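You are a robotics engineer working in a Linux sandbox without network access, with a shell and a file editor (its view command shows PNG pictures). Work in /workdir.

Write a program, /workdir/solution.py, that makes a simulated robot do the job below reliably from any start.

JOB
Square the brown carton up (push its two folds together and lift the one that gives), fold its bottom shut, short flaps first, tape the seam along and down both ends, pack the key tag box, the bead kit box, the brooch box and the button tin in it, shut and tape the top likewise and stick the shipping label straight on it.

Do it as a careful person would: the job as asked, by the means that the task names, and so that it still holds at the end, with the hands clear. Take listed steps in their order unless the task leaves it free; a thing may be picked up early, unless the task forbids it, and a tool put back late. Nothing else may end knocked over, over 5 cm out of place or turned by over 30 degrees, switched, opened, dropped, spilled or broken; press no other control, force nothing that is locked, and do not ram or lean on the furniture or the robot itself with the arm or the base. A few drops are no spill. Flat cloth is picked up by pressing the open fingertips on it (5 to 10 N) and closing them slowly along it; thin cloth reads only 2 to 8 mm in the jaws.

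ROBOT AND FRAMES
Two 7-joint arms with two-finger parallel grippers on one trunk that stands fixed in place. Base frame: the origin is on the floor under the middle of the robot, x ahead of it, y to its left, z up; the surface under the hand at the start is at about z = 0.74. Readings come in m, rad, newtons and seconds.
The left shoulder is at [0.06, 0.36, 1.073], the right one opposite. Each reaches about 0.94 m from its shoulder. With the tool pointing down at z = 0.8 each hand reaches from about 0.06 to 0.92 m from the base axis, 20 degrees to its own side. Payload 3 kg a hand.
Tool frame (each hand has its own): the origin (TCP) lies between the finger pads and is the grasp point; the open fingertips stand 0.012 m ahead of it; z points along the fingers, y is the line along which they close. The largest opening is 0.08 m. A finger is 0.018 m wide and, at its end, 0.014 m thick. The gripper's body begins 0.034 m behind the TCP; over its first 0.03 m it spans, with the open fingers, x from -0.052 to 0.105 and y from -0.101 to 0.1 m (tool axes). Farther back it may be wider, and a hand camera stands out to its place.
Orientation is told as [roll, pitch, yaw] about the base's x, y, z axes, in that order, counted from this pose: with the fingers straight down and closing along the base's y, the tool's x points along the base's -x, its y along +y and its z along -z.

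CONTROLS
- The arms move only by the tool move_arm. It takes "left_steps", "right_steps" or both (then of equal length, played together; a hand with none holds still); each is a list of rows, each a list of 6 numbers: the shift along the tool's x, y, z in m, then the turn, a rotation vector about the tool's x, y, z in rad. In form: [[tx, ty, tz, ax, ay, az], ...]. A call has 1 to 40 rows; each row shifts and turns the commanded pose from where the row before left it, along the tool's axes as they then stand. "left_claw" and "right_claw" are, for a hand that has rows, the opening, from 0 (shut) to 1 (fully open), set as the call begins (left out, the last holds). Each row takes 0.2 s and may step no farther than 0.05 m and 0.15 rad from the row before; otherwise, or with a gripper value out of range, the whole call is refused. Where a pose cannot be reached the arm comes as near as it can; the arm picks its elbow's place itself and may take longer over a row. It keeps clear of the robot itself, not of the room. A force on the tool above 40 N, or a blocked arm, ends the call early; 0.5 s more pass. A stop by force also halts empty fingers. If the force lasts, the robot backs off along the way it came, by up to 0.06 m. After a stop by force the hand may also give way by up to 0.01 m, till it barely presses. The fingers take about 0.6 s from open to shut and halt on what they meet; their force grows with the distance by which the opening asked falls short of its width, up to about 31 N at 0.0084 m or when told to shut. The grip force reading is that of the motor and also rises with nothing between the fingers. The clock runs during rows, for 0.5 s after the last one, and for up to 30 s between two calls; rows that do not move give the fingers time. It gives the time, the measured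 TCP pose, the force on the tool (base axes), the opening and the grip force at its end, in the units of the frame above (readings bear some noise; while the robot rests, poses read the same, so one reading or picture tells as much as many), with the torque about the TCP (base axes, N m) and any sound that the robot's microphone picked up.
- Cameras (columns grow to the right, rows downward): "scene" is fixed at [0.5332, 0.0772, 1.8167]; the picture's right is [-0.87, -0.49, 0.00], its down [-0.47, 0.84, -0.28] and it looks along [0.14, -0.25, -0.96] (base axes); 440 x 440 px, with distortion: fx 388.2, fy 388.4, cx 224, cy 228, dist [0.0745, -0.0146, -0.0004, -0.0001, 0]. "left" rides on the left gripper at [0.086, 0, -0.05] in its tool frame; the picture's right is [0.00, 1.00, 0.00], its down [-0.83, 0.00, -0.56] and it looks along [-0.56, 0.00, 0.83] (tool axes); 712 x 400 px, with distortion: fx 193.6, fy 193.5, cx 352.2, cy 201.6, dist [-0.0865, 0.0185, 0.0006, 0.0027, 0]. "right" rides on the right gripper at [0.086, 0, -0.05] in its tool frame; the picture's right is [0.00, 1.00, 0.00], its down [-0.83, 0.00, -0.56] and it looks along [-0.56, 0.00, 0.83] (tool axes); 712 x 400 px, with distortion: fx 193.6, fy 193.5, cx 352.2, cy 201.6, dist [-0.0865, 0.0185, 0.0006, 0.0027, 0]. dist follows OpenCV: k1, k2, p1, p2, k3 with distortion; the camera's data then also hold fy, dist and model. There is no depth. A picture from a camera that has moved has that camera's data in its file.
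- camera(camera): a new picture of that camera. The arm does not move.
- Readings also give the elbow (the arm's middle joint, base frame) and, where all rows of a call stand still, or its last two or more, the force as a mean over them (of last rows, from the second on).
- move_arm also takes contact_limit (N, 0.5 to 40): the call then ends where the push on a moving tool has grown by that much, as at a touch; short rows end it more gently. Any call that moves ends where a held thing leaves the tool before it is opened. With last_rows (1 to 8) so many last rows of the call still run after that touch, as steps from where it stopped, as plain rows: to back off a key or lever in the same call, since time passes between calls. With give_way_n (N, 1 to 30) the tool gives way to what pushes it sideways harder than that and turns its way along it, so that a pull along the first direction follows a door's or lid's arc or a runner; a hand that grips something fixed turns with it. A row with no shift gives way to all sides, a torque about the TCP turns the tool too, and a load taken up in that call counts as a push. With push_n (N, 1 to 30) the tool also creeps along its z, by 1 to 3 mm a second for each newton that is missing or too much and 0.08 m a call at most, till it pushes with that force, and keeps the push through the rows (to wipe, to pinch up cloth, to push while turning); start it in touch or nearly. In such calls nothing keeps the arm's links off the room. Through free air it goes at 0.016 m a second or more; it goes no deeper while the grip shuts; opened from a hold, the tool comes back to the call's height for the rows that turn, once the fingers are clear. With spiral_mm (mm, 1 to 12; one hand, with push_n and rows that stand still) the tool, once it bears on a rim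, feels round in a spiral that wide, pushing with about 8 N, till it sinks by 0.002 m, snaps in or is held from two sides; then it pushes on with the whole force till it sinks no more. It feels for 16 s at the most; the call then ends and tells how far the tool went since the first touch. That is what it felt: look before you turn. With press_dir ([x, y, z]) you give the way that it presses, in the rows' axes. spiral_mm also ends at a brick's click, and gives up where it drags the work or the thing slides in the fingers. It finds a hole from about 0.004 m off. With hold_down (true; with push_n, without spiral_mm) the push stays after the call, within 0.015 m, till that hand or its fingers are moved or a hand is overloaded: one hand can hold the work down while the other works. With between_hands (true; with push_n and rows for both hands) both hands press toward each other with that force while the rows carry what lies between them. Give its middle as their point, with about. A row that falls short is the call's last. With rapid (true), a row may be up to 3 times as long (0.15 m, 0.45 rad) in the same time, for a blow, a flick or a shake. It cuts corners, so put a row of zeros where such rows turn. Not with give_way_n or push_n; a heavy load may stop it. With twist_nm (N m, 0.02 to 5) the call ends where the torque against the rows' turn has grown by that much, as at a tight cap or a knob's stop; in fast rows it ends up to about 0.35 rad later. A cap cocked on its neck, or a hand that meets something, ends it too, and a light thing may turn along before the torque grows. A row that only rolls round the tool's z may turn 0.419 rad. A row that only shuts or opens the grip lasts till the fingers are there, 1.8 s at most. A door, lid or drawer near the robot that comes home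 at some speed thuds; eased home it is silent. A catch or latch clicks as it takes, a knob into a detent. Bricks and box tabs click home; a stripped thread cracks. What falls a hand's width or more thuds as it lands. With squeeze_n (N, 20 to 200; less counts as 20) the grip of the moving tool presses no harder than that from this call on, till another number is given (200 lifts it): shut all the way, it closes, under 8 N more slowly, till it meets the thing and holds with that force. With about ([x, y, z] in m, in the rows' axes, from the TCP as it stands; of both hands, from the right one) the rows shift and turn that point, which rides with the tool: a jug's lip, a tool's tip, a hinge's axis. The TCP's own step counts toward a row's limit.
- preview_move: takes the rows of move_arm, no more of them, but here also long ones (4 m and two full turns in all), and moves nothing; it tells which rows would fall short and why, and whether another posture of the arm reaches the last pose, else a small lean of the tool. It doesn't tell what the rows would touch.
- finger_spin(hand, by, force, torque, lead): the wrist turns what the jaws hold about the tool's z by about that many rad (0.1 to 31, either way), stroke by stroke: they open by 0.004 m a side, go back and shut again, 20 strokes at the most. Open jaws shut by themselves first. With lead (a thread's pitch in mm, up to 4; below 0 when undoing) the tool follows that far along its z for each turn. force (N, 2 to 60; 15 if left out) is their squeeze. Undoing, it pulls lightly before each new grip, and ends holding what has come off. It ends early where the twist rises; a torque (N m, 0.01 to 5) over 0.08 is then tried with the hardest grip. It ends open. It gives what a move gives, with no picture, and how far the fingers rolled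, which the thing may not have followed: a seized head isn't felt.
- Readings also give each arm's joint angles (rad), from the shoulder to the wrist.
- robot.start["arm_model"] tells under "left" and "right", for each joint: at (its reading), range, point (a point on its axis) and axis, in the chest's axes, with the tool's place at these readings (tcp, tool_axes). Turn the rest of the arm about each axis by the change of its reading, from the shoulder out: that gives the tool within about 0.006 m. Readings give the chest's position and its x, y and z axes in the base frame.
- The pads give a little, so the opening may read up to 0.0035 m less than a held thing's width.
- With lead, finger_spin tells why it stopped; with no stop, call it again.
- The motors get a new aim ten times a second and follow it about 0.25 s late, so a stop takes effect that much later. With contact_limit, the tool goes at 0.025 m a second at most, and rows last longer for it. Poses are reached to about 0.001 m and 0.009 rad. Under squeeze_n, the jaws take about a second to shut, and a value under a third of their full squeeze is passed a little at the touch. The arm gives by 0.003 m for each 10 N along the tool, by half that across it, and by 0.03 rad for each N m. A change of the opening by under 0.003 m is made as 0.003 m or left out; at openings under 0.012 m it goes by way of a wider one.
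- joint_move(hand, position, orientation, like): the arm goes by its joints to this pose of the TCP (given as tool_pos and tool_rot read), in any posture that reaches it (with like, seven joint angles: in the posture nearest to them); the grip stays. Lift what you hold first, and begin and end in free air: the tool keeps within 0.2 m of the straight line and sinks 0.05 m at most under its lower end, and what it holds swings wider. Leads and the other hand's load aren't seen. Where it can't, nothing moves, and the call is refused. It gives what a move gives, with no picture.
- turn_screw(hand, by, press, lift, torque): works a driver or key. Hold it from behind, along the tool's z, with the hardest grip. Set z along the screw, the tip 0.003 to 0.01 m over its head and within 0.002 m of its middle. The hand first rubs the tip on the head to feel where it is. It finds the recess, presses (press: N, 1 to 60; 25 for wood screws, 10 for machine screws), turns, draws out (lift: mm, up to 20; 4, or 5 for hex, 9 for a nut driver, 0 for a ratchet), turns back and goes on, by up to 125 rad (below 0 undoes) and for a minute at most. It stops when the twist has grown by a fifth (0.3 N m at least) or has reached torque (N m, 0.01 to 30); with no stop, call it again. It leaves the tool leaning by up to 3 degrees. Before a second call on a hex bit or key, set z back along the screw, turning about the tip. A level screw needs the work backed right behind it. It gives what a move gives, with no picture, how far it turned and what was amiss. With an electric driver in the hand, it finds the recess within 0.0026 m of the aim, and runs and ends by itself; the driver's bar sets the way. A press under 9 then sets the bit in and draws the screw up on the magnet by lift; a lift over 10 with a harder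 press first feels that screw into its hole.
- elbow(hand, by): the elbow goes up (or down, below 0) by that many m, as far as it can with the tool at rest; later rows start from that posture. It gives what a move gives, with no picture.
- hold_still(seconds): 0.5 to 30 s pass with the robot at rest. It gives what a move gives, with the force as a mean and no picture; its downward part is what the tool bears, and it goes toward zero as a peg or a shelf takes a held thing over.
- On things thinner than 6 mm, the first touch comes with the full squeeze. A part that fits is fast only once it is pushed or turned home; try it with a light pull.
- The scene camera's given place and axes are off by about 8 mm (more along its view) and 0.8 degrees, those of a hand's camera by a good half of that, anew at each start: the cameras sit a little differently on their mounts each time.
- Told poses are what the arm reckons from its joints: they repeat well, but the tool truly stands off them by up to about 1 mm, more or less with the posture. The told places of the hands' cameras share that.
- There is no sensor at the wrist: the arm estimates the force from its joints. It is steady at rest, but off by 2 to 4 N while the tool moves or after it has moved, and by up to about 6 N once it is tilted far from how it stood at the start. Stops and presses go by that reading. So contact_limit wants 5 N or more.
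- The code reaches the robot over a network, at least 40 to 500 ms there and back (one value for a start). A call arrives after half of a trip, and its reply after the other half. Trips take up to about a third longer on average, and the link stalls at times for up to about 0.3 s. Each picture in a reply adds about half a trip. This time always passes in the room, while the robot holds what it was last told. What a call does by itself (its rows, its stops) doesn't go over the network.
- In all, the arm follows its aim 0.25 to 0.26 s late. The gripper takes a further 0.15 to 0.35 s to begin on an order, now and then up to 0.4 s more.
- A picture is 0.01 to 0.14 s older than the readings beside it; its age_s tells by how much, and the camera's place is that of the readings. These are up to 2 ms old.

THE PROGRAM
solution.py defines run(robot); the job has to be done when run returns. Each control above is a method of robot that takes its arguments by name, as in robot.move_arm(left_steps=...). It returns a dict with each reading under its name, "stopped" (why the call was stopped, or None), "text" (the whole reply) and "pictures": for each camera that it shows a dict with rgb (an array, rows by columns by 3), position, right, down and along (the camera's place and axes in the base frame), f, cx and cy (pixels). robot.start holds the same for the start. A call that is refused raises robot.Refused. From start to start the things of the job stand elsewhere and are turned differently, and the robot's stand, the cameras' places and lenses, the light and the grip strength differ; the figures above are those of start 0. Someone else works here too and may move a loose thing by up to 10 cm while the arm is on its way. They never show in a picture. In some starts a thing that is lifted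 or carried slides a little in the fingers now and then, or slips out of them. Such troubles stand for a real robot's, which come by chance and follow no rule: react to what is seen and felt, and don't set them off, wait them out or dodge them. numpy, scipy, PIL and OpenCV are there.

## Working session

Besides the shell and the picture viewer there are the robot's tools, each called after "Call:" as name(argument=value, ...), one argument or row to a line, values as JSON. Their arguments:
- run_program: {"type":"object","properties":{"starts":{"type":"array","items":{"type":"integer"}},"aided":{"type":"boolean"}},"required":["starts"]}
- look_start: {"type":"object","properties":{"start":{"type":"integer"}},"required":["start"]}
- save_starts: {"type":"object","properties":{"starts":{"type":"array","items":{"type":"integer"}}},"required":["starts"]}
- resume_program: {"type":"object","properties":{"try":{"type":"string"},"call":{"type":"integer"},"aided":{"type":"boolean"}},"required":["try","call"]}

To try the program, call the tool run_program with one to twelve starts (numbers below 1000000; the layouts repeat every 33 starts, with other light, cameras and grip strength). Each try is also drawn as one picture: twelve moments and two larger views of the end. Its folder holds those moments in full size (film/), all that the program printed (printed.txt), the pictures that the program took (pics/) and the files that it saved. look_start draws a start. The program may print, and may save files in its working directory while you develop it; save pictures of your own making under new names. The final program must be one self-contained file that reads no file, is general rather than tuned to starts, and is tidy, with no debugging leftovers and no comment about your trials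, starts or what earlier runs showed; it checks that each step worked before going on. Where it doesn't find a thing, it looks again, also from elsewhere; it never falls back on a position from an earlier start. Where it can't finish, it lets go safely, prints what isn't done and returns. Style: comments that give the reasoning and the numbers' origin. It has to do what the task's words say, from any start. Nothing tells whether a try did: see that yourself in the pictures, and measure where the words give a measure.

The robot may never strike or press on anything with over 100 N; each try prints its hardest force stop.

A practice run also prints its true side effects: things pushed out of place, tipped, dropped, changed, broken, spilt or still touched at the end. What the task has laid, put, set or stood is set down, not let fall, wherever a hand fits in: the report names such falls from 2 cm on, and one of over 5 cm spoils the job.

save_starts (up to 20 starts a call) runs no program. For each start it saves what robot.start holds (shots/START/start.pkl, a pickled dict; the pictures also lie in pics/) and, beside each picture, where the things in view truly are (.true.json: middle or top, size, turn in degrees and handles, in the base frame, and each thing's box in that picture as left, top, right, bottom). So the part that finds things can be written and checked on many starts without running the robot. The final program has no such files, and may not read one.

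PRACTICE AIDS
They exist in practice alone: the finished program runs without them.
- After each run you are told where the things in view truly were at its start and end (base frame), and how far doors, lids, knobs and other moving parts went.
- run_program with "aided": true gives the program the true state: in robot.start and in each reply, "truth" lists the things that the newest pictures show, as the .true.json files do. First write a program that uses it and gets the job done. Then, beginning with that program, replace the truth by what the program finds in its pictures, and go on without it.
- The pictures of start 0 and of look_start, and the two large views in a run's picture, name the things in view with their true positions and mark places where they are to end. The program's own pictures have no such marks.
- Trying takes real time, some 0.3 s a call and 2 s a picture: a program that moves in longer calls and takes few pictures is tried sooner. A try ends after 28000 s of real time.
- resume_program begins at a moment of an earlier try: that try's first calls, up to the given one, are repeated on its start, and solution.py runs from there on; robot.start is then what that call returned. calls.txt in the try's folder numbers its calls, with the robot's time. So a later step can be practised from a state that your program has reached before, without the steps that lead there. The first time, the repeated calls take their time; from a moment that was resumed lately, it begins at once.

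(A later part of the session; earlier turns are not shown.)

```bash
cd /workdir && cat src/e_job.py
```

```text
# ---------------------------------------------------------------- the job

# The hand's body just fits between the short flaps, so the goods go in a row across the middle, two high.
# For each: the grasp's offset and lean, which let the camera clear the near rim, then its y and its height.
PACKING = (('bead kit box', 0.029, 8, 0.03, 0.032), ('brooch box', 0, 12, -0.046, 0.035),
           ('key tag box', 0.029, 8, 0.031, 0.056), ('button tin', 0, 12, -0.045, 0.054))


class Job:

    def __init__(self, robot):
        self.robot, self.arms = robot, Arms(robot)
        self.mounts = {hand: np.zeros(6) for hand in HANDS}
        self.first_views = [View(hand, robot.start['pictures'][hand], self.mounts) for hand in HANDS]
        self.site = vec(0.62, -0.11)        # where both arms have most freedom for all that is done to the carton
        self.box, self.flaps, self.bottom = None, np.zeros(4), 0

    def steps(self):
        return (('looking at the table', self.survey), ('making room', self.make_room),
                ('squaring the carton up', self.square_up), ('standing it bottom up', self.stand_up),
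                ('folding the bottom', self.fold), ('taping the bottom', self.tape),
                ('turning it over', self.turn_over), ('packing', self.pack), ('folding the top', self.fold),
                ('taping the top', self.tape), ('labelling', self.stick_label))

    # ------------------------------------------------------------ looking and feeling

    def picture(self, hand):
        return View(hand, self.robot.camera(camera=hand)['pictures'][hand], self.mounts,
                    self.first_views[HANDS.index(hand)].table)

    def look(self, poses):
        # The hand that is over the carton leaves first.
        for hand in sorted(poses, key=lambda hand: np.linalg.norm(self.arms.aim[hand][:2, 3] - self.site)):
            self.arms.prepare(hand, [poses[hand]] * 2)
        self.arms.move(poses, opening={hand: 0.08 for hand in poses})
        return [self.picture(hand) for hand in poses]

    def retire(self, hand):
        """Takes a hand out of the other one's way, to where its camera still has the site in view."""
        watching = shifted(view_pose(vec(*self.site, ON_FLAPS), 55 * OUTWARD[hand]), (-0.08, -0.28 * OUTWARD[hand], 0))
        if distance(self.arms.aim[hand], watching) > 0.01:
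            self.arms.prepare(hand, [watching] * 2)
            self.arms.grip({hand: 0.08})

    def seek(self, name, find, hands, near):
        """Looks for a thing where it was last seen, and then from farther off and from other sides."""
        for azimuth, away in ((55, 0.42), (40, 0.56), (95, 0.5)):
            found = find(self.look({hand: view_pose(near[:3, 3], azimuth * OUTWARD[hand], away) for hand in hands}))
            if found is not None:
                return found
        raise Trouble('the %s is not to be seen' % name)

    def approach(self, name, find, place, plan, avoid=()):
        """Brings the hands to the first poses of the paths plan(place), which are over the thing, and looks at
        it again from there. If it has been moved, begins anew. Gives the thing's place."""
        for _ in range(4):
            paths = plan(place)
            for hand, path in paths.items():
                self.arms.prepare(hand, path, avoid)
            self.arms.move({hand: path[0] for hand, path in paths.items()}, opening={hand: 0.08 for hand in paths})
            seen = find([self.picture(hand) for hand in paths])
            if seen is not None and distance(seen, place) < 0.012 and angle_between(seen, place) < 8:
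                return seen
            place = self.seek(name, find, list(paths), place) if seen is None else seen
        raise Trouble('the %s does not stay in place' % name)

    def feel(self, hand, direction, force, give, reach):
        """Goes on in that direction till the hand pushes with `force`; `give` is how far it yields to a newton."""
        self.arms.move({hand: self.arms.aim[hand]}, dwell=1)
        free, gone = self.arms.force(hand), 0.
        for _ in range(20):
            missing = force - (free - self.arms.force(hand)) @ direction
            if abs(missing) < 1.5:
                return gone
            step = min(missing * give, 0.004)
            gone += step
            if gone > reach:
                break
            self.arms.move({hand: shifted(self.arms.aim[hand], step * direction)}, dwell=2)
        raise Trouble('the %s hand feels nothing where the carton should be' % hand)

    def see_box(self, views):
        found = find_carton(views, lambda box, skew: box, self.box, self.flaps, [self.bottom] * 4)
        if found is None:
            return None
        self.box, _, self.flaps = found
        return self.box

    def measure_box(self, hands=HANDS):
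        """The box is light and yields a little to every touch. A hand that is not named looks on from where it is."""
        def find(views):
            return self.see_box(views + [self.picture(hand) for hand in HANDS if hand not in hands])
        return self.seek('carton', find, hands, raised(self.box, 0.02))

    def see_flat(self, views):
        return find_flat(views, self.table)

    def survey(self):
        """Finds the things. The flat carton, seen from three sides by each hand, also shows how the cameras sit."""
        views = self.first_views[:]
        for x, away in ((0.65, 0.46), (0.58, 0.56)):
            for y, azimuth in ((0.3, 0), (0.05, 50), (0, 100)):
                views += self.look({hand: view_pose(vec(x, -0.15 - y * OUTWARD[hand], TABLE), azimuth * OUTWARD[hand], away)
                                    for hand in HANDS})
            for hand in HANDS:
                self.mounts[hand] = np.r_[camera_shift([view for view in views if view.hand == hand]), 0, 0, 0]
            self.table = find_table(views)
            self.flat = find_flat(views, self.table, calibrate=True)
            self.goods = {name: find_good(views, self.table, name) for name in GOODS}
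            self.gun, self.label = find_gun(views, self.table), find_label(views, self.table)
            things = {'flat carton': self.flat, 'tape gun': self.gun, 'label': self.label, **self.goods}
            missing = [name for name, place in things.items() if place is None]
            if not missing:
                break
        else:
            raise Trouble('not to be seen: ' + ', '.join(missing))
        columns = self.table[:, (GRID[0, :, 1] > -0.35) & (GRID[0, :, 1] < 0)]
        self.front = GRID[0, 0, 0] + CELL * np.median(columns.argmax(0))
        self.leaflet = find_leaflet(views, self.table)
        self.arms.fixtures = self.fixtures()

    # ------------------------------------------------------------ making room

    def fixtures(self):
        """What has to stay where it is, as boxes: the feeder, the gun and the leaflet."""
        return [(self.label @ pose((0.014, 0, -0.04)), (0.071, 0.06, 0.04)),
                (self.gun @ pose((0.066, 0, 0)), (0.087, 0.0625, GUN_MIDDLE)),
                (self.gun @ pose((-0.0865, -0.0165, 0)), (0.0665, 0.012, 0.015))] + self.leaflet

    def others(self, name):
        return self.fixtures() + [(place, GOODS[other][1]) for other, place in self.goods.items() if other != name]

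    def make_room(self):
        work = work_points()

        def drawback(site):
            # The carton must stand on the table, and the left hand reaches 0.77 m with the fingers down.
            lack = (self.front + 0.095 - site[0], np.linalg.norm(site - SHOULDER['left'][:2]) - 0.77,
                    0.012 - clearance(work + (*site, 0), self.fixtures()))
            return 10 * np.maximum(lack, 0).sum() + np.linalg.norm(site - self.site)
        self.site = min((vec(x, y) for x in sweep(0.5, 0.7, 0.01) for y in sweep(-0.22, 0.02, 0.01)), key=drawback)
        for _ in range(8):
            way = self.flat_way(self.flat)
            needed = np.vstack([work + (*self.site, 0)] + [flat_points(T) for T in densify(way, 0.03, 10)])
            in_the_way = [name for name, place in self.goods.items()
                          if clearance(needed, [(place, GOODS[name][1])]) < 0.025]
            if in_the_way:
                self.retire('right')
                self.put_aside(max(in_the_way, key=lambda name: self.grasps(name)[0][0]), needed)
            elif distance(self.flat, way[-1]) > 0.015 or angle_between(self.flat, way[-1]) > 6:
                self.drag()
            else:
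                return
        raise Trouble('the flat carton does not come to its place')

    def flat_way(self, flat):
        """The shortest way to the site that keeps off the fixtures; it is turned at one place on the way."""
        def drawback(way):
            lack = [0.015 - clearance(flat_points(T), self.fixtures()) for T in densify(way, 0.04, 15)]
            return 10 * np.maximum(lack, 0).sum() + sum(map(distance, way, way[1:]))
        places = [flat[:2, 3], self.site] + [(x, y) for x in self.front + sweep(0.09, 0.27, 0.03)
                                             for y in sweep(-0.28, 0, 0.035)]
        return min(([flat, level(*place, TABLE, heading(flat[:3, 0])), level(*place, TABLE, WORK_YAW),
                     level(*self.site, TABLE, WORK_YAW)] for place in places), key=drawback)

    def drag(self):
        """Both hands press on the flat carton with 10 N and take it along: they grip it better than the table."""
        def plan(flat):
            way = self.flat_way(flat)
            by = wrap(WORK_YAW - heading(flat[:3, 0]))
            first = np.clip(np.mean(DRAG_RANGE) - by / 2, *DRAG_RANGE)
            last = np.clip(first + by, *DRAG_RANGE)
            frames = [level(*T[:3, 3], yaw) for T, yaw in zip(way, (first, first, last, last))]
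            frames = densify(frames if abs(last - first - by) < 1 else frames[:3], 0.05, 6)
            return {hand: [drag_pose(hand, frames[0], 0.11, 0.1), drag_pose(hand, frames[0], 0.11, 0.012)]
                    + [drag_pose(hand, T, 0.11, -0.004) for T in frames] + [drag_pose(hand, frames[-1], 0.11, 0.05)]
                    for hand in HANDS}
        paths = plan(self.approach('flat carton', self.see_flat, self.flat, plan))
        self.arms.move({hand: path[1] for hand, path in paths.items()}, opening={hand: 0 for hand in HANDS}, step=0.02)
        self.arms.move({hand: path[2] for hand, path in paths.items()}, step=0.005)
        self.arms.move({hand: path[3:] for hand, path in paths.items()}, step=0.015, spin=5)
        self.flat = self.seek('flat carton', self.see_flat, HANDS, level(*self.site, TABLE, 0))

    def grasps(self, name, choices=None):
        """Grasps on one of the goods, best first, each with its merit: room round the hand, and plainness."""
        half, rated = GOODS[name][1], []
        spins = range(0, 360, 30 if name == 'button tin' else 180)
        offsets = (0, 0.02, -0.02) if half[0] > 0.04 else (0,)
        choices = choices or [(offset, depth, lean, tilt) for offset in offsets for depth in (0.018, 0.012)
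                              for lean in (0, 20, -20) for tilt in (0, 12, -12, 22, -22)]
        things = self.others(name) + ([] if self.flat is None else [(self.flat, (0.187, 0.126, 0.008))])
        points = hand_points(2 * half[1] + 0.016)
        for spin in spins:
            for offset, depth, lean, tilt in choices:
                grasp = grasp_pose(name, spin, offset, depth, lean, tilt)
                tool = self.goods[name] @ grasp
                room = min(clearance(at(tool, points), things), at(tool, points)[:, 2].min() - TABLE, 0.008)
                awkward = abs(lean) / 20 + abs(tilt) / 8 + abs(offset) / 0.02 + abs(depth - 0.018) / 0.01 + tool[0, 0]
                rated.append((room - 0.0007 * awkward, grasp))
        return sorted(rated, key=lambda entry: -entry[0])

    def pick(self, name, choices, onward):
        """Takes one of the goods up with the left hand; onward(grasp) is the path that follows. Gives the grasp."""
        width, chosen = 2 * GOODS[name][1][1], []

        def find(views):
            found = find_good(views, self.table, name)
            if found is None:
                return None
            # Of the turns in which the thing looks the same, keep the one that it was known by.
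            spin = wrap(heading(found[:3, 0]) - heading(self.goods[name][:3, 0]), 180) * (name != 'button tin')
            return level(*found[:3, 3], heading(self.goods[name][:3, 0]) + spin)

        def plan(place):
            self.goods[name] = place
            for _, grasp in self.grasps(name, choices)[:40]:
                path = [raised(place @ grasp, 0.075), place @ grasp, raised(place @ grasp, 0.075)] + onward(grasp)
                if self.arms.ease('left', path) > 0.1:
                    chosen.append(grasp)
                    return {'left': path}
            raise Trouble('the %s is out of reach' % name)

        self.goods[name] = self.approach(name, find, self.goods[name], plan)
        tool = self.goods[name] @ chosen[-1]
        self.arms.move({'left': raised(tool, 0.03)}, opening={'left': width + 0.016}, step=0.02)
        self.arms.move({'left': tool}, step=0.008)
        self.arms.grip({'left': 0}, squeeze_n=20)
        if abs(self.arms.width('left') - width) > 0.006:
            raise Slipped('the %s is not in the hand' % name)
        self.arms.move({'left': raised(tool, 0.06)}, step=0.015)
        return chosen[-1]

    def fetch(self, name, choices, onward, deliver):
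        """Picks one of the goods and has deliver(grasp) set it down. What slips out is looked for and taken anew."""
        for _ in range(5):
            try:
                return deliver(self.pick(name, choices, onward))
            except Slipped:
                tool = self.arms.aim['left']
                self.arms.grip({'left': 2 * GOODS[name][1][1] + 0.016})
                self.arms.move({'left': raised(tool, 0.06)}, step=0.02)
                self.goods[name] = pose((*tool[:2, 3], self.goods[name][2, 3]), self.goods[name][:3, :3])
        raise Trouble('the %s does not stay in the hand' % name)

    def put_aside(self, name, needed):
        """Sets one of the goods down at the nearest free place outside the room that the work needs."""
        half, others = GOODS[name][1], self.others(name)
        around = np.array([(x, y, 0) for x in sweep(-0.045, 0.045, 0.015) for y in sweep(-0.045, 0.045, 0.015)])

        def drawback(place):
            good = level(*place, TABLE + half[2], 0)
            cell = tuple(np.round((place + (0, 0.07) - GRID[0, 0]) / CELL).astype(int))
            lack = (0.035 - clearance(needed, [(good, half)]), 0.015 - clearance(at(good, around), others),
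                    0.012 - clearance(at(good @ grasp_pose(name, 0, 0, 0.012), hand_points(0.08)), others),
                    0.1 * (not self.table[cell]))
            return 10 * np.maximum(lack, 0).sum() + np.linalg.norm(place - self.goods[name][:2, 3])
        place = min((vec(x, y) for x in sweep(self.front + 0.06, 0.78, 0.02) for y in sweep(0.1, 0.44, 0.02)), key=drawback)
< truncated lines 260-325 >
... - CARD / 2) * cosd(skew)), 90)

        def find(views):
            return find_carton(views, lying, guess, [0] * 4, [self.bottom] * 4)
        floor, skew, _ = self.seek('carton', find, HANDS, raised(guess, SIDE))
        if abs(skew) > 20:
            raise Trouble('the carton does not stay square')
        return lying(floor, 0)

    def roll(self, box, goal, along):
        """Clamps the box by its ends, gives it a quarter turn in the air and sets it down at `goal`."""
        paths = {}
        for hand in HANDS:
            choices = roll_paths(hand, box, goal, along)
            paths[hand] = choices[self.arms.easiest(hand, choices)]
            self.arms.prepare(hand, paths[hand])

        def go(part, **options):
            self.arms.move({hand: path[part] for hand, path in paths.items()}, **options)
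        go(0, opening={hand: 0.035 for hand in HANDS})
        go(1, step=0.006)
        go(slice(2, -2), step=0.02, spin=5)
        go(slice(-2, None), step=0.008)
        self.arms.move({hand: shifted(path[-1], 0.15 * UP + 0.02 * OUTWARD[hand] * goal[:3, 0]) for hand, path in paths.items()})

    def stand_up(self):
        goal = level(*self.site, ON_FLAPS, WORK_YAW)
        self.roll(self.box, goal, 0.02)
        self.box = goal
        self.measure_box()

    def turn_over(self):
        self.spin(WORK_YAW - heading(self.box[:3, 0]))
        floor = level(*self.site, TABLE, WORK_YAW)
        self.roll(rolled(self.box, 180), rolled(raised(floor, SIDE + 0.002), 90), -0.02)
        self.bottom, self.flaps, self.box = 90, np.zeros(4), level(*self.site, ON_BOTTOM, WORK_YAW)
        self.roll(self.measure_tube(floor), raised(self.box, 0.003), 0.035)
        self.measure_box()

    def fold(self):
        self.retire('left')
        for number, flap in enumerate(FLAPS):
            # The short flaps must lie under the long ones, and those must be alike, or pressing them shifts the box.
            rest, least = (88, 72) if FLAPS[flap][0] else (45, 38)
            for _ in range(4):
                if self.flaps[number] >= least:
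                    break
                self.arms.prepare('right', [flap_pose(self.box, flap, angle) for angle in (0, 45, 90, 0)])
                self.stroke(flap)
                if FLAPS[flap][0]:
                    self.crease(flap)
                self.flaps[number] = rest
                self.measure_box(['right'])
            else:
                raise Trouble('the %s flap does not stay down' % flap)

    def stroke(self, flap):
        """Presses on a flap's edge and takes it round till it lies level. It springs half of the way back."""
        first = self.flaps[list(FLAPS).index(flap)]
        path = [flap_pose(self.box, flap, angle) for angle in sweep(first, 90, 6)]
        move, over = self.arms.move, raised(path[0], 0.02)
        move({'right': over}, opening={'right': 0 if FLAPS[flap][0] else 0.05})
        move({'right': path[0]}, step=0.01)
        # A flap that has been bent the other way needs time to take the new bend.
        move({'right': path[1:]}, step=0.012, dwell=20 * (abs(first) > 8))
        move({'right': [flap_pose(self.box, flap, angle) for angle in (78, 66, 54, 42, 30)]}, step=0.02)

    def crease(self, flap):
        """Bends a short flap far into the box and pinches its crease, so that it stays down under the long ones."""
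        def on_face(angles):
            return {'right': [flap_pose(self.box, flap, angle, *((0.042, 0.029) if angle <= 90 else (0.028, 0.015)))
                              for angle in angles]}
        move = self.arms.move
        move(on_face([30]), opening={'right': 0.03})
        move(on_face([*sweep(36, 90, 9), 100, 110, 120]), step=0.012)
        try:
            move({'right': raised(flap_pose(self.box, flap, 90, 0.0033), -0.0165)}, opening={'right': 0.012})
        except Slipped:
            pass        # the flap passes between the fingers, which feels like a thing that is lost
        self.robot.hold_still(seconds=5)
        move(on_face([120]), opening={'right': 0.03}, dwell=1)
        move(on_face([100, 80, 60]), step=0.02)

    def spin(self, by):
        """Slides the box round between both hands. They take it by its ends or its sides, as their range allows."""
        for _ in range(6):
            if abs(by) < 4:
                return
            yaw = heading(self.box[:3, 0])
            first = wrap(yaw - np.mean(SPIN_RANGE) + 5 * np.sign(by), 90) + np.mean(SPIN_RANGE) - 5 * np.sign(by)
            reach = SIDE if round((first - yaw) / 90) % 2 else END
            part = np.clip(first + by, *SPIN_RANGE) - first
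            way = [level(*(self.box[:2, 3] + share * (self.site - self.box[:2, 3])), self.box[2, 3], first + share * part)
                   for share in sweep(0, 1, 6 / abs(part))]

            def both(frames, beyond, height=0.):
                return {hand: [raised(spin_pose(hand, frame, reach + beyond), height) for frame in frames] for hand in HANDS}
            for hand in HANDS:
                self.arms.prepare(hand, both(way[:1], 0.04, 0.1)[hand] + both(way, 0)[hand])
            self.arms.move(both(way[:1], 0.01, 0.07), opening={hand: 0.06 for hand in HANDS})
            self.arms.move(both(way[:1], 0.01), step=0.012)
            self.arms.move(both(way[:1], -0.005), step=0.005)
            self.arms.move(both(way, -0.005), step=0.02, spin=6)
            self.arms.move(both(way[-1:], 0.01), step=0.01)
            self.arms.move(both(way[-1:], 0.015, 0.07), step=0.015)
            # The box's x stays toward the right hand, so a half turn swaps the flaps' names.
            self.box = level(*way[-1][:3, 3], wrap(yaw + part + 90, 180) - 90)
            if abs(wrap(yaw + part + 90)) > 90:
                self.flaps = self.flaps[[1, 0, 3, 2]]
            by -= part + wrap(heading(self.measure_box()[:3, 0]) - yaw - part, 180)
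        raise Trouble('the carton does not turn')

    # ------------------------------------------------------------ tape

    def tape(self):
        """The wrist can't take the gun round both corners, so each half is taped from its own end, overlapping."""
        for half_turn in (0, -180):
            self.spin(TAPE_YAW - heading(self.box[:3, 0]) + half_turn)
            self.retire('left')
            way = self.take_gun()
            self.arms.prepare('left', [hold_pose(self.box, 0.08), hold_pose(self.box, 0)])
            self.arms.move({'left': hold_pose(self.box, 0.07)}, opening={'left': 0.08})
            self.arms.move({'left': hold_pose(self.box, -0.007)}, step=0.008)
            self.run_tape()
            self.arms.move({'left': hold_pose(self.box, 0.07)}, step=0.015)
            self.retire('left')
            self.put_gun(way)
            self.flaps = vec(90, 90, 90, 90)
            self.measure_box(['right'])

    def take_gun(self):
        """Takes the gun up and brings it over the box's end. Gives the way that it came by."""
        work, chosen = [gun @ GUN_GRIP for gun in tape_way(self.box)], []

        def plan(gun):
            tool = gun @ GUN_GRIP
            ways = [[raised(tool, 0.27), level(0.7, -0.45, 1.08, heading(gun[:3, 0]) + by) @ GUN_GRIP,
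                     raised(work[0], max(0, 1.05 - work[0][2, 3]))] for by in (-70, 0, 60)]
            paths = [[raised(tool, 0.17), tool] + way + work + way[::-1] + [tool] for way in ways]
            best = self.arms.easiest('right', paths)
            chosen.append(ways[best])
            return {'right': paths[best]}
        self.gun = self.approach('tape gun', lambda views: find_gun(views, self.table), self.gun, plan)
        tool = self.gun @ GUN_GRIP
        self.arms.move({'right': raised(tool, 0.06)}, opening={'right': 0.05})
        self.arms.move({'right': tool}, step=0.012)
        self.arms.grip({'right': 0}, squeeze_n=200)
        if abs(self.arms.width('right') - 0.022) > 0.004:
            raise Trouble('the tape gun is not in the hand')
        self.arms.move({'right': raised(tool, 0.03)}, step=0.01)
        self.arms.move({'right': chosen[-1]}, step=0.03, spin=6)
        return chosen[-1]

    def run_tape(self):
        way, along, move = [gun @ GUN_GRIP for gun in tape_way(self.box)], self.box[:3, 0], self.arms.move
        move({'right': way[:2]}, step=0.02)
        self.feel('right', -along, 7, 0.0007, 0.03)
        move({'right': raised(self.arms.aim['right'], 0.047)}, step=0.005)
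        move({'right': way[2:5]}, step=0.012, spin=5)
        self.feel('right', -UP, 8, 0.0004, 0.02)
        move({'right': shifted(self.arms.aim['right'], -along * (END + 0.003))}, step=0.008)
        move({'right': [raised(self.arms.aim['right'], 0.02), way[-1]]}, step=0.015)

    def put_gun(self, way):
        tool = self.gun @ GUN_GRIP
        self.arms.move({'right': way[::-1]}, step=0.03, spin=6)
        self.arms.move({'right': raised(tool, 0.02)}, step=0.02)
        self.arms.move({'right': tool}, step=0.005)
        self.arms.grip({'right': 0.05})
        self.arms.move({'right': raised(tool, 0.15)}, step=0.02)

    # ------------------------------------------------------------ packing

    def bend_near_flap(self, path, there, opening):
        """The left hand takes the near flap along path[:there] and lets it go along the rest, while the right
        hand holds the box by pressing on the right flap's edge."""
        self.retire('left')
        self.arms.prepare('right', [brace_pose(self.box, 0.03), brace_pose(self.box, 0)])
        self.arms.move({'right': [brace_pose(self.box, 0.03), brace_pose(self.box, 0.004)]}, opening={'right': 0.07}, step=0.02)
        self.feel('right', -UP, 20, 0.0004, 0.022)
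        self.arms.prepare('left', path)
        self.arms.move({'left': path[0]}, opening={'left': opening}, step=0.03)
        self.arms.move({'left': path[1:there]}, step=0.007, dwell=25)
        self.arms.move({'left': path[there:]}, step=0.015)
        self.retire('left')
        self.arms.move({'right': brace_pose(self.box, 0.04)}, step=0.015)

    def pack(self):
        # Bent to 125 degrees outward, the near flap rests about 70 degrees open.
        out = [opening_pose(self.box, angle) for angle in sweep(self.flaps[3], -125, 7)]
        self.bend_near_flap([raised(out[0], 0.025)] + out + out[:-9:-1] + [raised(out[-8], 0.05)], len(out) + 1, 0.04)
        self.flaps[3] = -70
        self.measure_box()
        for name, *how in PACKING:
            self.put_in(name, *how)
        angles = sweep(self.flaps[3] - 30, 10, 10)
        path = ([raised(raising_pose(self.box, angles[0], 0.11), 0.12), raising_pose(self.box, angles[0], 0.11)]
                + [raising_pose(self.box, angle) for angle in angles])
        self.bend_near_flap(path + [raising_pose(self.box, angle) for angle in sweep(10, -40, 10)]
                            + [raising_pose(self.box, -40, 0.13)], len(path), 0)
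        self.flaps[3] = -15
        self.measure_box()

    def put_in(self, name, offset, lean, y, height):
        def way_in(grasp):
            # It goes down 0.015 m short of the far wall, whose flap stands upright.
            tools = [packing_pose(self.box, *place) for place in
                     ((min(y, 0.012), 0.24), (min(y, 0.012), 0.2), (min(y, 0.012), height + 0.004), (y, height))]
            return [min((tool @ level(0, 0, 0, spin) @ grasp for spin in range(0, 360, 30 if name == 'button tin' else 180)),
                        key=lambda T: T[:3, 0] @ self.box[:3, 1]) for tool in tools]

        def deliver(grasp):
            way, move = way_in(grasp), self.arms.move
            move({'left': [raised(self.arms.aim['left'], way[0][2, 3] - self.arms.aim['left'][2, 3])] + way[:2]}, step=0.03)
            move({'left': raised(way[2], 0.03)}, step=0.015)
            self.set_down(name, way[2:])
            free = raised(self.arms.aim['left'], 0.015)
            move({'left': [free, raised(way[2], free[2, 3] - way[2][2, 3]), way[1]]}, step=0.015)
        self.retire('right')
        self.fetch(name, [(offset, 0.012, lean, 0)], way_in, deliver)
        del self.goods[name]
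        self.measure_box(['left'])

    # ------------------------------------------------------------ the label

    def clear_feeder(self):
        """Turns the box for the label, and slides it out of the way of the hand that takes that off the feeder."""
        needed = np.vstack([at(T, hand_points(0.05)) for slant in SLANTS for T in peel_path(self.label, slant)[:4]])

        def drawback(site):
            box = level(*site, ON_BOTTOM, LABEL_YAW)
            moved = np.vstack([block(T, 0, (END, SIDE, TOP)) for T in densify([self.box, box])]
                              + [at(spin_pose(hand, box, END + 0.01), hand_points(0.06)) for hand in HANDS])
            lack = (self.front + 0.095 - site[0], 0.015 - clearance(needed, [(box, (END, SIDE, TOP))]),
                    0.012 - clearance(moved, self.fixtures()))
            return 10 * np.maximum(lack, 0).sum() + np.linalg.norm(site - (0.59, -0.15))
        self.site = min((vec(x, y) for x in sweep(0.5, 0.66, 0.02) for y in sweep(-0.28, 0.06, 0.02)), key=drawback)
        self.spin(LABEL_YAW - heading(self.box[:3, 0]))

    def stick_label(self):
        self.clear_feeder()
        goal, avoid, chosen = self.box @ LABEL_GOAL, [(self.box, (END, SIDE, TOP))], []

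        def plan(label):
            paths = [peel_path(label, slant) + lay_path(goal, slant) for slant in SLANTS]
            best = self.arms.easiest('left', paths, avoid, enough=0.3)
            chosen.append(SLANTS[best])
            return {'left': paths[best]}
        self.retire('right')
        self.label = self.approach('label', lambda views: find_label(views, self.table), self.label, plan, avoid)
        move, peel, lay = self.arms.move, peel_path(self.label, chosen[-1]), lay_path(goal, chosen[-1])
        move({'left': peel[:2]}, opening={'left': 0.05}, step=0.02)
        move({'left': peel[2:4]}, step=0.006)
        self.arms.grip({'left': 0}, squeeze_n=200)
        move({'left': peel[4:]}, step=0.006)
        move({'left': lay[:2]}, step=0.02)
        move({'left': lay[2:-2]}, step=0.005)
        self.arms.prepare('right', [rub_pose(goal, 0.16, 0.06), rub_pose(goal, 0.04, 0)], hand_boxes(lay[-3:]))
        move({'right': rub_pose(goal, 0.16, 0.06)}, opening={'right': 0.04})
        move({'right': [rub_pose(goal, 0.04, 0.03), rub_pose(goal, 0.04, 0.005)]}, step=0.012)
        height = 0.005 - self.feel('right', -UP, 7, 0.0004, 0.02)
        self.arms.grip({'left': 0.012})
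        move({'left': lay[-2]}, step=0.004)
        move({'left': lay[-1]}, step=0.015)
        self.retire('left')
        move({'right': [rub_pose(goal, 0.04, 0.012)] + [rub_pose(goal, x, z) for x in sweep(0.02, -0.048, 0.018)
                                                        for z in (0.012, height, height, 0.012)]}, step=0.006)
        self.retire('right')


def run(robot):
    job = Job(robot)
    for name, step in job.steps():
        step()
```

```bash
cd /workdir && sed -n 255,330p src/e_job.py
```

```text
            lack = (0.035 - clearance(needed, [(good, half)]), 0.015 - clearance(at(good, around), others),
                    0.012 - clearance(at(good @ grasp_pose(name, 0, 0, 0.012), hand_points(0.08)), others),
                    0.1 * (not self.table[cell]))
            return 10 * np.maximum(lack, 0).sum() + np.linalg.norm(place - self.goods[name][:2, 3])
        place = min((vec(x, y) for x in sweep(self.front + 0.06, 0.78, 0.02) for y in sweep(0.1, 0.44, 0.02)), key=drawback)

        def goal(grasp):
            return min((level(*place, TABLE + half[2], yaw) for yaw in range(0, 360, 30 if name == 'button tin' else 180)),
                       key=lambda good: (good @ grasp)[0, 0])

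        def deliver(grasp):
            # It is carried low, in case it slips, unless that takes it too near to the feeder.
            way = [raised(T, 0.06) for T in (self.goods[name], goal(grasp))]
            if min(clearance(np.vstack([block(T, 0, half), at(T @ grasp, hand_points(0.08))]), others)
                   for T in densify(way)) < 0.015:
                way = [raised(T, 0.05) for T in way]
            self.arms.move({'left': [T @ grasp for T in way] + [raised(goal(grasp) @ grasp, 0.02)]}, step=0.03)
            self.set_down(name, [raised(goal(grasp) @ grasp, -0.004)])
            self.arms.move({'left': raised(self.arms.aim['left'], 0.06)}, step=0.02)
            self.goods[name] = goal(grasp)
        self.fetch(name, None, lambda grasp: [raised(goal(grasp) @ grasp, 0.06), goal(grasp) @ grasp], deliver)

    def set_down(self, name, path):
        self.arms.move({'left': path}, step=0.003, contact_limit=6)
        self.arms.grip({'left': 2 * GOODS[name][1][1] + 0.014})

    # ------------------------------------------------------------ the carton

    def square_up(self):
        def plan(flat):
            stages = [fold_poses(flat, angle, 0.003) for angle in range(0, 136, 5)]
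            return {hand: [raised(fold_poses(flat, 0, -0.012)[hand], 0.1)] + together(stages)[hand][:count]
                    for hand, count in (('left', 22), ('right', 28))}
        flat = self.approach('flat carton', self.see_flat, self.flat, plan)
        move, across = self.arms.move, flat[:3, 0]

        def lifted(press):
            poses = fold_poses(flat, 0, press)
            return {**poses, 'left': shifted(poses['left'], UP * 0.04 + across * 0.002)}

        def opened(angle, rise=0.):
            return fold_poses(flat, angle, np.interp(angle, (14, 35), (0.009, 0.004)), rise)

        def right_alone(angles, press, down):
            return {'right': [fold_poses(flat, angle, press, down=down)['right'] for angle in angles]}

        move({hand: raised(T, 0.03) for hand, T in fold_poses(flat, 0, -0.012).items()},
             opening={hand: 0.04 for hand in HANDS}, step=0.02)
        move(fold_poses(flat, 0, -0.012), step=0.012)
        move(fold_poses(flat, 0, 0.007), step=0.004)
        # Lifting the left fold by 0.04 m while the folds are pushed together makes the tube spring open.
        move(lifted(0.007), step=0.006)
        # The arms give way, so 0.012 m on each side are about 25 N. Near its dead centre the tube needs time.
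        move(lifted(0.012), step=0.001, dwell=12)
        move(together([opened(14, 10), opened(18, 5), opened(22)]), step=0.004)
        move(together([opened(angle) for angle in range(25, 71, 5)]), step=0.01, spin=3)
        move(together([fold_poses(flat, angle, 0.006, down=0.003) for angle in range(75, 106, 5)]), step=0.006)
        # The creases spring back, so the right hand goes on alone to 137 degrees; then the tube rests square.
        move(right_alone([105], 0.006, 0.005), step=0.003)
        left = self.arms.aim['left']
        move({'left': [shifted(left, 0.02 * (UP - across)), shifted(left, 0.15 * UP - 0.13 * across)]}, step=0.02)
        move(right_alone(range(110, 131, 5), 0.002, 0.005), step=0.008)
        move(right_alone((135, 137), 0.002, 0.004), step=0.004)
        move(right_alone(range(130, 79, -5), 0, 0.003), step=0.012)
        move({'right': shifted(self.arms.aim['right'], 0.03 * across + 0.06 * UP)}, step=0.01)
        self.flat, self.box = None, self.measure_tube(flat)

    def measure_tube(self, guess):
        """The frame of the carton that lies on its side."""
        def lying(floor, skew):
            return rolled(raised(floor, CARD / 2 + (SIDE - CARD / 2) * cosd(skew)), 90)

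        def find(views):
            return find_carton(views, lying, guess, [0] * 4, [self.bottom] * 4)
        floor, skew, _ = self.seek('carton', find, HANDS, raised(guess, SIDE))
        if abs(skew) > 20:
```

```bash
cd /workdir && cat src/a_geom.py src/b_arm.py
```

```text
import cv2
import numpy as np
from scipy import ndimage, optimize
from scipy.spatial.transform import Rotation

# ---------------------------------------------------------------- geometry
# Poses are 4 x 4 matrices, lengths are in metres and angles in degrees unless said otherwise.

UP = np.array([0., 0., 1.])
TABLE = 0.74


class Trouble(Exception):
    """A step did not work and cannot be made good."""


class Slipped(Trouble):
    """What a hand held has left it."""


def vec(*values):
    return np.array(values, float)


def unit(v):
    return np.asarray(v, float) / np.linalg.norm(v)


def sind(angle):
    return np.sin(np.radians(angle))


def cosd(angle):
    return np.cos(np.radians(angle))


def heading(v):
    return np.degrees(np.arctan2(v[1], v[0]))


def wrap(angle, period=360):
    return (angle + period / 2) % period - period / 2


def turn(axis, angle):
    return Rotation.from_rotvec(unit(axis) * np.radians(angle)).as_matrix()


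def pose(place=(0, 0, 0), rotation=np.eye(3)):
    T = np.eye(4)
    T[:3, :3], T[:3, 3] = rotation, place
    return T


def level(x, y, z, yaw):
    return pose((x, y, z), turn(UP, yaw))


def inv(T):
    return pose(-T[:3, :3].T @ T[:3, 3], T[:3, :3].T)


def at(T, points):
    return np.asarray(points, float) @ T[:3, :3].T + T[:3, 3]


def shifted(T, offset):
    return pose(T[:3, 3] + offset, T[:3, :3])


def raised(T, height):
    return shifted(T, UP * height)


def backed(T, distance):
    """The tool pose T drawn back along its fingers."""
    return T @ pose((0, 0, -distance))


def axes(z, x):
    """The rotation with that z axis whose x axis lies as near to x as it can."""
    z = unit(z)
    x = unit(np.asarray(x, float) - np.dot(x, z) * z)
    return np.column_stack([x, np.cross(z, x), z])


def placed(point, rotation, local):
    """The pose with that rotation which brings its own point `local` to `point`."""
    return pose(np.asarray(point, float) - rotation @ np.asarray(local, float), rotation)


def about(point, axis, angle):
    return placed(point, turn(axis, angle), point)


def angle_between(A, B):
    return np.degrees(np.arccos(np.clip((np.trace(A[:3, :3].T @ B[:3, :3]) - 1) / 2, -1, 1)))


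def distance(A, B):
    return np.linalg.norm(A[:3, 3] - B[:3, 3])


def blend(A, B, share):
    spin = Rotation.from_matrix(A[:3, :3].T @ B[:3, :3]).as_rotvec()
    return pose(A[:3, 3] + share * (B[:3, 3] - A[:3, 3]),
                A[:3, :3] @ Rotation.from_rotvec(spin * share).as_matrix())


def pieces(A, B, step, spin):
    return max(1, int(np.ceil(max(distance(A, B) / step, angle_between(A, B) / spin) - 1e-3)))


def densify(path, step=0.02, spin=4):
    dense = [path[0]]
    for A, B in zip(path, path[1:]):
        n = pieces(A, B, step, spin)
        dense += [blend(A, B, (i + 1) / n) for i in range(n)]
    return dense


def sweep(first, last, step):
    """Values from first to last, both included, no farther apart than step."""
    return np.linspace(first, last, max(1, int(np.ceil(abs(last - first) / step - 1e-6))) + 1)


# ---------------------------------------------------------------- the arms
# The rows of move_arm are followed by the least joint motion, so where the joints end up depends on
# the posture that a path is begun in. Paths are therefore rehearsed on this model of the arm (link
# lengths and ranges as in robot.start["arm_model"], the ranges less 0.035 rad that the arm keeps off).

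HANDS = ('left', 'right')
DOWN = np.diag([-1., 1., -1.])          # the tool's axes at orientation [0, 0, 0]
JOINT_LOW = vec(-2.862, -1.728, -2.862, 0.105, -2.862, -0.576, -3.648)
JOINT_HIGH = vec(2.862, 1.728, 2.862, 3.037, 2.862, 3.124, 2.077)
SHOULDER = {'left': vec(0.06, 0.36, 1.073), 'right': vec(0.06, -0.36, 1.073)}
MIRROR = {'left': vec(-1, 1, -1, 1, -1, 1, -1), 'right': np.ones(7)}
LINKS = np.array([(0, 0, 0), (0, 0, 0), (0, 0, 0.316), (0.0825, 0, 0), (-0.0825, 0, 0.384), (0, 0, 0),
                  (-0.088, 0, 0.107)])
FLANGE = 0.1                            # from the last joint to the TCP
SAFE_HEIGHT = 1.1                       # a hand is clear of all that stands on the table from here up


def spins(k, angles):
    """Rotations about the coordinate axis k by an array of angles in rad."""
    i, j = (k + 1) % 3, (k + 2) % 3
    R = np.zeros(np.shape(angles) + (3, 3))
    R[..., k, k] = 1
    R[..., i, i] = R[..., j, j] = np.cos(angles)
    R[..., j, i] = np.sin(angles)
    R[..., i, j] = -np.sin(angles)
    return R


def chain(hand, Q):
    """For postures Q (n x 7): the tool's axes and place, and each joint's place and axis."""
    R, p = np.eye(3)[None], np.tile(SHOULDER[hand], (len(Q), 1))
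    places, directions = [], []
    for i in range(7):
        k = 1 if i % 2 else 2
        p = p + R @ LINKS[i]
        R = R @ spins(k, Q[:, i] * MIRROR[hand][i])
        places.append(p)
        directions.append(R[:, :, k] * MIRROR[hand][i])
    return R, p + R[:, :, 2] * FLANGE, np.stack(places, 1), np.stack(directions, 1)


def postures(hand, T, samples=48):
    """Postures that reach T: the last joint is sampled and the other six follow in closed form."""
    q7 = np.tile(np.linspace(JOINT_LOW[6], JOINT_HIGH[6], samples), 2)
    branch = np.repeat([1., -1.], samples)
    R6 = T[:3, :3] @ spins(2, -q7 * MIRROR[hand][6])
    reach = SHOULDER[hand] - T[:3, 3] + R6 @ (LINKS[6] + UP * FLANGE)
    upper, fore = LINKS[2] + LINKS[3], LINKS[4]
    a, b = np.linalg.norm(upper), np.linalg.norm(fore)
    with np.errstate(invalid='ignore'):
        q4 = (np.pi - np.arccos((a * a + b * b - (reach * reach).sum(1)) / (2 * a * b))
              + np.arctan2(upper[0], upper[2]) + np.arctan2(-fore[0], fore[2]))
        v4 = spins(1, -q4) @ -upper - fore
        v6 = np.einsum('nji,nj->ni', R6, reach)
        q6 = np.arctan2(-v6[:, 0], v6[:, 2]) + branch * np.arccos(v4[:, 2] / np.hypot(v6[:, 0], v6[:, 2]))
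    q6 = wrap(q6 - 1.3, 2 * np.pi) + 1.3
    u = np.einsum('nij,nj->ni', spins(1, q6), v6)
    q5 = wrap(np.arctan2(v4[:, 1], v4[:, 0]) - np.arctan2(u[:, 1], u[:, 0]), 2 * np.pi)
    S = R6 @ spins(1, -q6) @ spins(2, -q5) @ spins(1, -q4)
    Q = np.vstack([np.c_[np.arctan2(s * S[:, 1, 2], s * S[:, 0, 2]), s * np.arccos(np.clip(S[:, 2, 2], -1, 1)),
                         np.arctan2(s * S[:, 2, 1], -s * S[:, 2, 0]), q4, q5, q6, q7 * MIRROR[hand][6]]
                   for s in (1, -1)]) * MIRROR[hand]
    return Q[np.isfinite(Q).all(1)]


def freedom(hand, Q, avoid=()):
    """What is left of each range, in rad, and of the room round elbow and forearm (0.2 m count as 1 rad): the
    room to the trunk, to the table and to the boxes in `avoid`, each given by its frame and half sizes."""
    left = np.minimum(Q - JOINT_LOW, JOINT_HIGH - Q)
    left[:, 3] = np.minimum(left[:, 3], Q[:, 3] - 0.6)      # the arm is straight at 0.47 rad
    _, _, places, directions = chain(hand, Q)
    elbow, wrist = places[:, 3], places[:, 4]
    # The forearm is 0.05 m thick round these points; toward the wrist it is cranked to the inner side.
    forearm = np.array([wrist + MIRROR[hand][0] * (aside * directions[:, 5] - back * directions[:, 4])
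                        for back, aside in ((0, -0.02), (0, 0.08), (0.1, 0.07), (0.2, 0.04))])
    room = [np.hypot(*elbow[:, :2].T) - 0.2, elbow[:, 2] - 0.88, np.hypot(*wrist[:, :2].T) - 0.25,
            forearm[..., 2].min(0) - TABLE - 0.05]
    room += [np.linalg.norm(np.maximum(np.abs(at(inv(frame), forearm)) - half, 0), axis=2).min(0) - 0.05
             for frame, half in avoid]
    return np.c_[left, 5 * np.transpose(room)]


def follow(hand, Q, path, avoid=()):
    """Yields postures, joint places and freedoms along the path as the arm would go it from each of Q."""
    Q = np.array(Q, float).reshape(-1, 7)
    for T in densify(path):
        before = Q
        for _ in range(2):
            R, p, places, directions = chain(hand, Q)
            D = T[:3, :3] @ R.transpose(0, 2, 1)
            error = np.c_[T[:3, 3] - p, 0.15 * (D[:, 2, 1] - D[:, 1, 2]), 0.15 * (D[:, 0, 2] - D[:, 2, 0]),
                          0.15 * (D[:, 1, 0] - D[:, 0, 1])]
            J = np.concatenate([np.cross(directions, p[:, None] - places), 0.3 * directions], 2)
            Q = Q + (J @ np.linalg.solve(J.transpose(0, 2, 1) @ J + 2.5e-5 * np.eye(6), error[..., None]))[..., 0]
        # Near a singular posture the joints race or the tool falls behind; both count as lost freedom.
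        yield Q, places, np.c_[freedom(hand, Q, avoid), 2 * (0.5 - np.abs(Q - before).max(1)),
                               1 - 250 * np.linalg.norm(error, axis=1)]


def rehearse(hand, Q, path, avoid=()):
    """The least freedom along the path for each starting posture; below 0 the path is not followed."""
    return np.min([free.min(1) for _, _, free in follow(hand, Q, path, avoid)], 0)


def best_posture(hand, path, avoid=()):
    """The posture to begin the path in, with its least freedom."""
    Q = postures(hand, path[0])
    Q = Q[freedom(hand, Q).min(1) > -0.1]
    if not len(Q):
        return None, -9.
    least = rehearse(hand, Q, path, avoid)
    return Q[least.argmax()], least.max()


class Arms:
    """Moves the hands along paths of absolute poses and keeps the newest readings."""

    def __init__(self, robot):
        self.robot, self.now, self.fixtures = robot, robot.start, []
        self.aim = {hand: self.measured(hand) for hand in HANDS}

    def measured(self, hand):
        tilt = Rotation.from_euler('xyz', self.now[hand + '_tool_rot']).as_matrix()
        return pose(self.now[hand + '_tool_pos'], tilt @ DOWN)

    def force(self, hand):
        return np.array(self.now[hand + '_contact_force'])

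    def width(self, hand):
        return self.now[hand + '_width']

    def joints(self, hand):
        return np.array(self.now[hand + '_joint angles'])

    def move(self, paths, step=0.04, spin=7, opening=None, dwell=0, **options):
        """Takes each hand of `paths` through its poses, in step with the other, in rows of at most `step`
        and `spin`. Returns whether a touch that was asked for ended the move."""
        paths = {hand: [path] if isinstance(path, np.ndarray) else path for hand, path in paths.items()}
        dense = {hand: [self.aim[hand]] for hand in paths}
        for goals in zip(*paths.values()):
            n = max(pieces(dense[hand][-1], goal, step, spin) for hand, goal in zip(paths, goals))
            for hand, goal in zip(paths, goals):
                begin = dense[hand][-1]
                dense[hand] += [blend(begin, goal, (i + 1) / n) for i in range(n)]
        dense = {hand: path + [path[-1]] * dwell for hand, path in dense.items()}
        claws = {hand + '_claw': float(np.clip(gap / 0.08, 0, 1)) for hand, gap in (opening or {}).items()}
        for first in range(0, len(next(iter(dense.values()))) - 1, 40):
            part = {hand: path[first:first + 41] for hand, path in dense.items()}
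            steps = {hand + '_steps': [self.row(A, B) for A, B in zip(path, path[1:])] for hand, path in part.items()}
            self.now = self.robot.move_arm(**steps, **claws, **options)
            claws = {}
            stopped = self.now['stopped']
            for hand, path in part.items():
                # The arm gives 0.3 mm a newton; what lies beyond twice that was not reached.
                slack = 0.006 + np.linalg.norm(self.force(hand)) / 1500
                if distance(self.measured(hand), path[-1]) > slack or angle_between(self.measured(hand), path[-1]) > 4:
                    stopped = stopped or 'the %s hand fell short' % hand
            for hand, path in part.items():
                self.aim[hand] = self.measured(hand) if stopped else path[-1]
            if stopped and 'left the tool' in stopped:
                raise Slipped(stopped)
            if stopped and 'contact_limit' in options and self.now['stopped']:
                return True
            if stopped:
                raise Trouble(stopped)
        return False

    @staticmethod
    def row(A, B):
        D = inv(A) @ B
        return [float(v) for v in (*D[:3, 3], *Rotation.from_matrix(D[:3, :3]).as_rotvec())]

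    def grip(self, opening, **options):
        self.move({hand: self.aim[hand] for hand in opening}, opening=opening, **options)

    def swing(self, hand, T, posture):
        """Goes to T in the given posture, by the joints."""
        orientation = Rotation.from_matrix(T[:3, :3] @ DOWN).as_euler('xyz')
        self.now = self.robot.joint_move(hand=hand, position=T[:3, 3].tolist(), orientation=orientation.tolist(),
                                         like=posture.tolist())
        self.aim[hand] = T
        if self.now['stopped'] or distance(self.measured(hand), T) > 0.01:
            self.aim[hand] = self.measured(hand)
            raise Trouble(self.now['stopped'] or 'the %s hand fell short' % hand)

    @staticmethod
    def overhead(hand, T):
        """The pose from which T is come down on: at a safe height, and no farther out than is easily reached."""
        wrist = at(T, (0, 0, -0.2)) + UP * max(0., SAFE_HEIGHT - T[2, 3])
        out = (wrist - SHOULDER[hand]) * (1, 1, 0)
        excess = max(0., np.linalg.norm(out) - np.sqrt(max(0.68 ** 2 - (wrist[2] - SHOULDER[hand][2]) ** 2, 0.1)))
        return shifted(T, wrist - at(T, (0, 0, -0.2)) - excess * unit(out))

    def ease(self, hand, path, avoid=()):
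        """The freedom that a path leaves the arm at best."""
        return best_posture(hand, [self.overhead(hand, path[0])] + path, [*self.fixtures, *avoid])[1]

    def easiest(self, hand, paths, avoid=(), enough=9):
        """The number of the first path that leaves the arm enough freedom, or of the one that leaves it most."""
        return int(np.argmax([min(self.ease(hand, path, avoid), enough) for path in paths]))

    def prepare(self, hand, path, avoid=()):
        """Brings a free hand over the beginning of a path, in a posture that can go all of it."""
        way, avoid = [self.overhead(hand, self.aim[hand]), self.overhead(hand, path[0])], [*self.fixtures, *avoid]
        direct = rehearse(hand, self.joints(hand), [self.aim[hand]] + way + path, avoid)[0]
        posture, best = (None, direct) if direct > 0.45 else best_posture(hand, way[1:] + path, avoid)
        if direct > best - min(0.15, abs(best) / 4):
            self.move({hand: way})
        else:
            self.move({hand: way[0]})
            self.swing(hand, way[1], posture)
```

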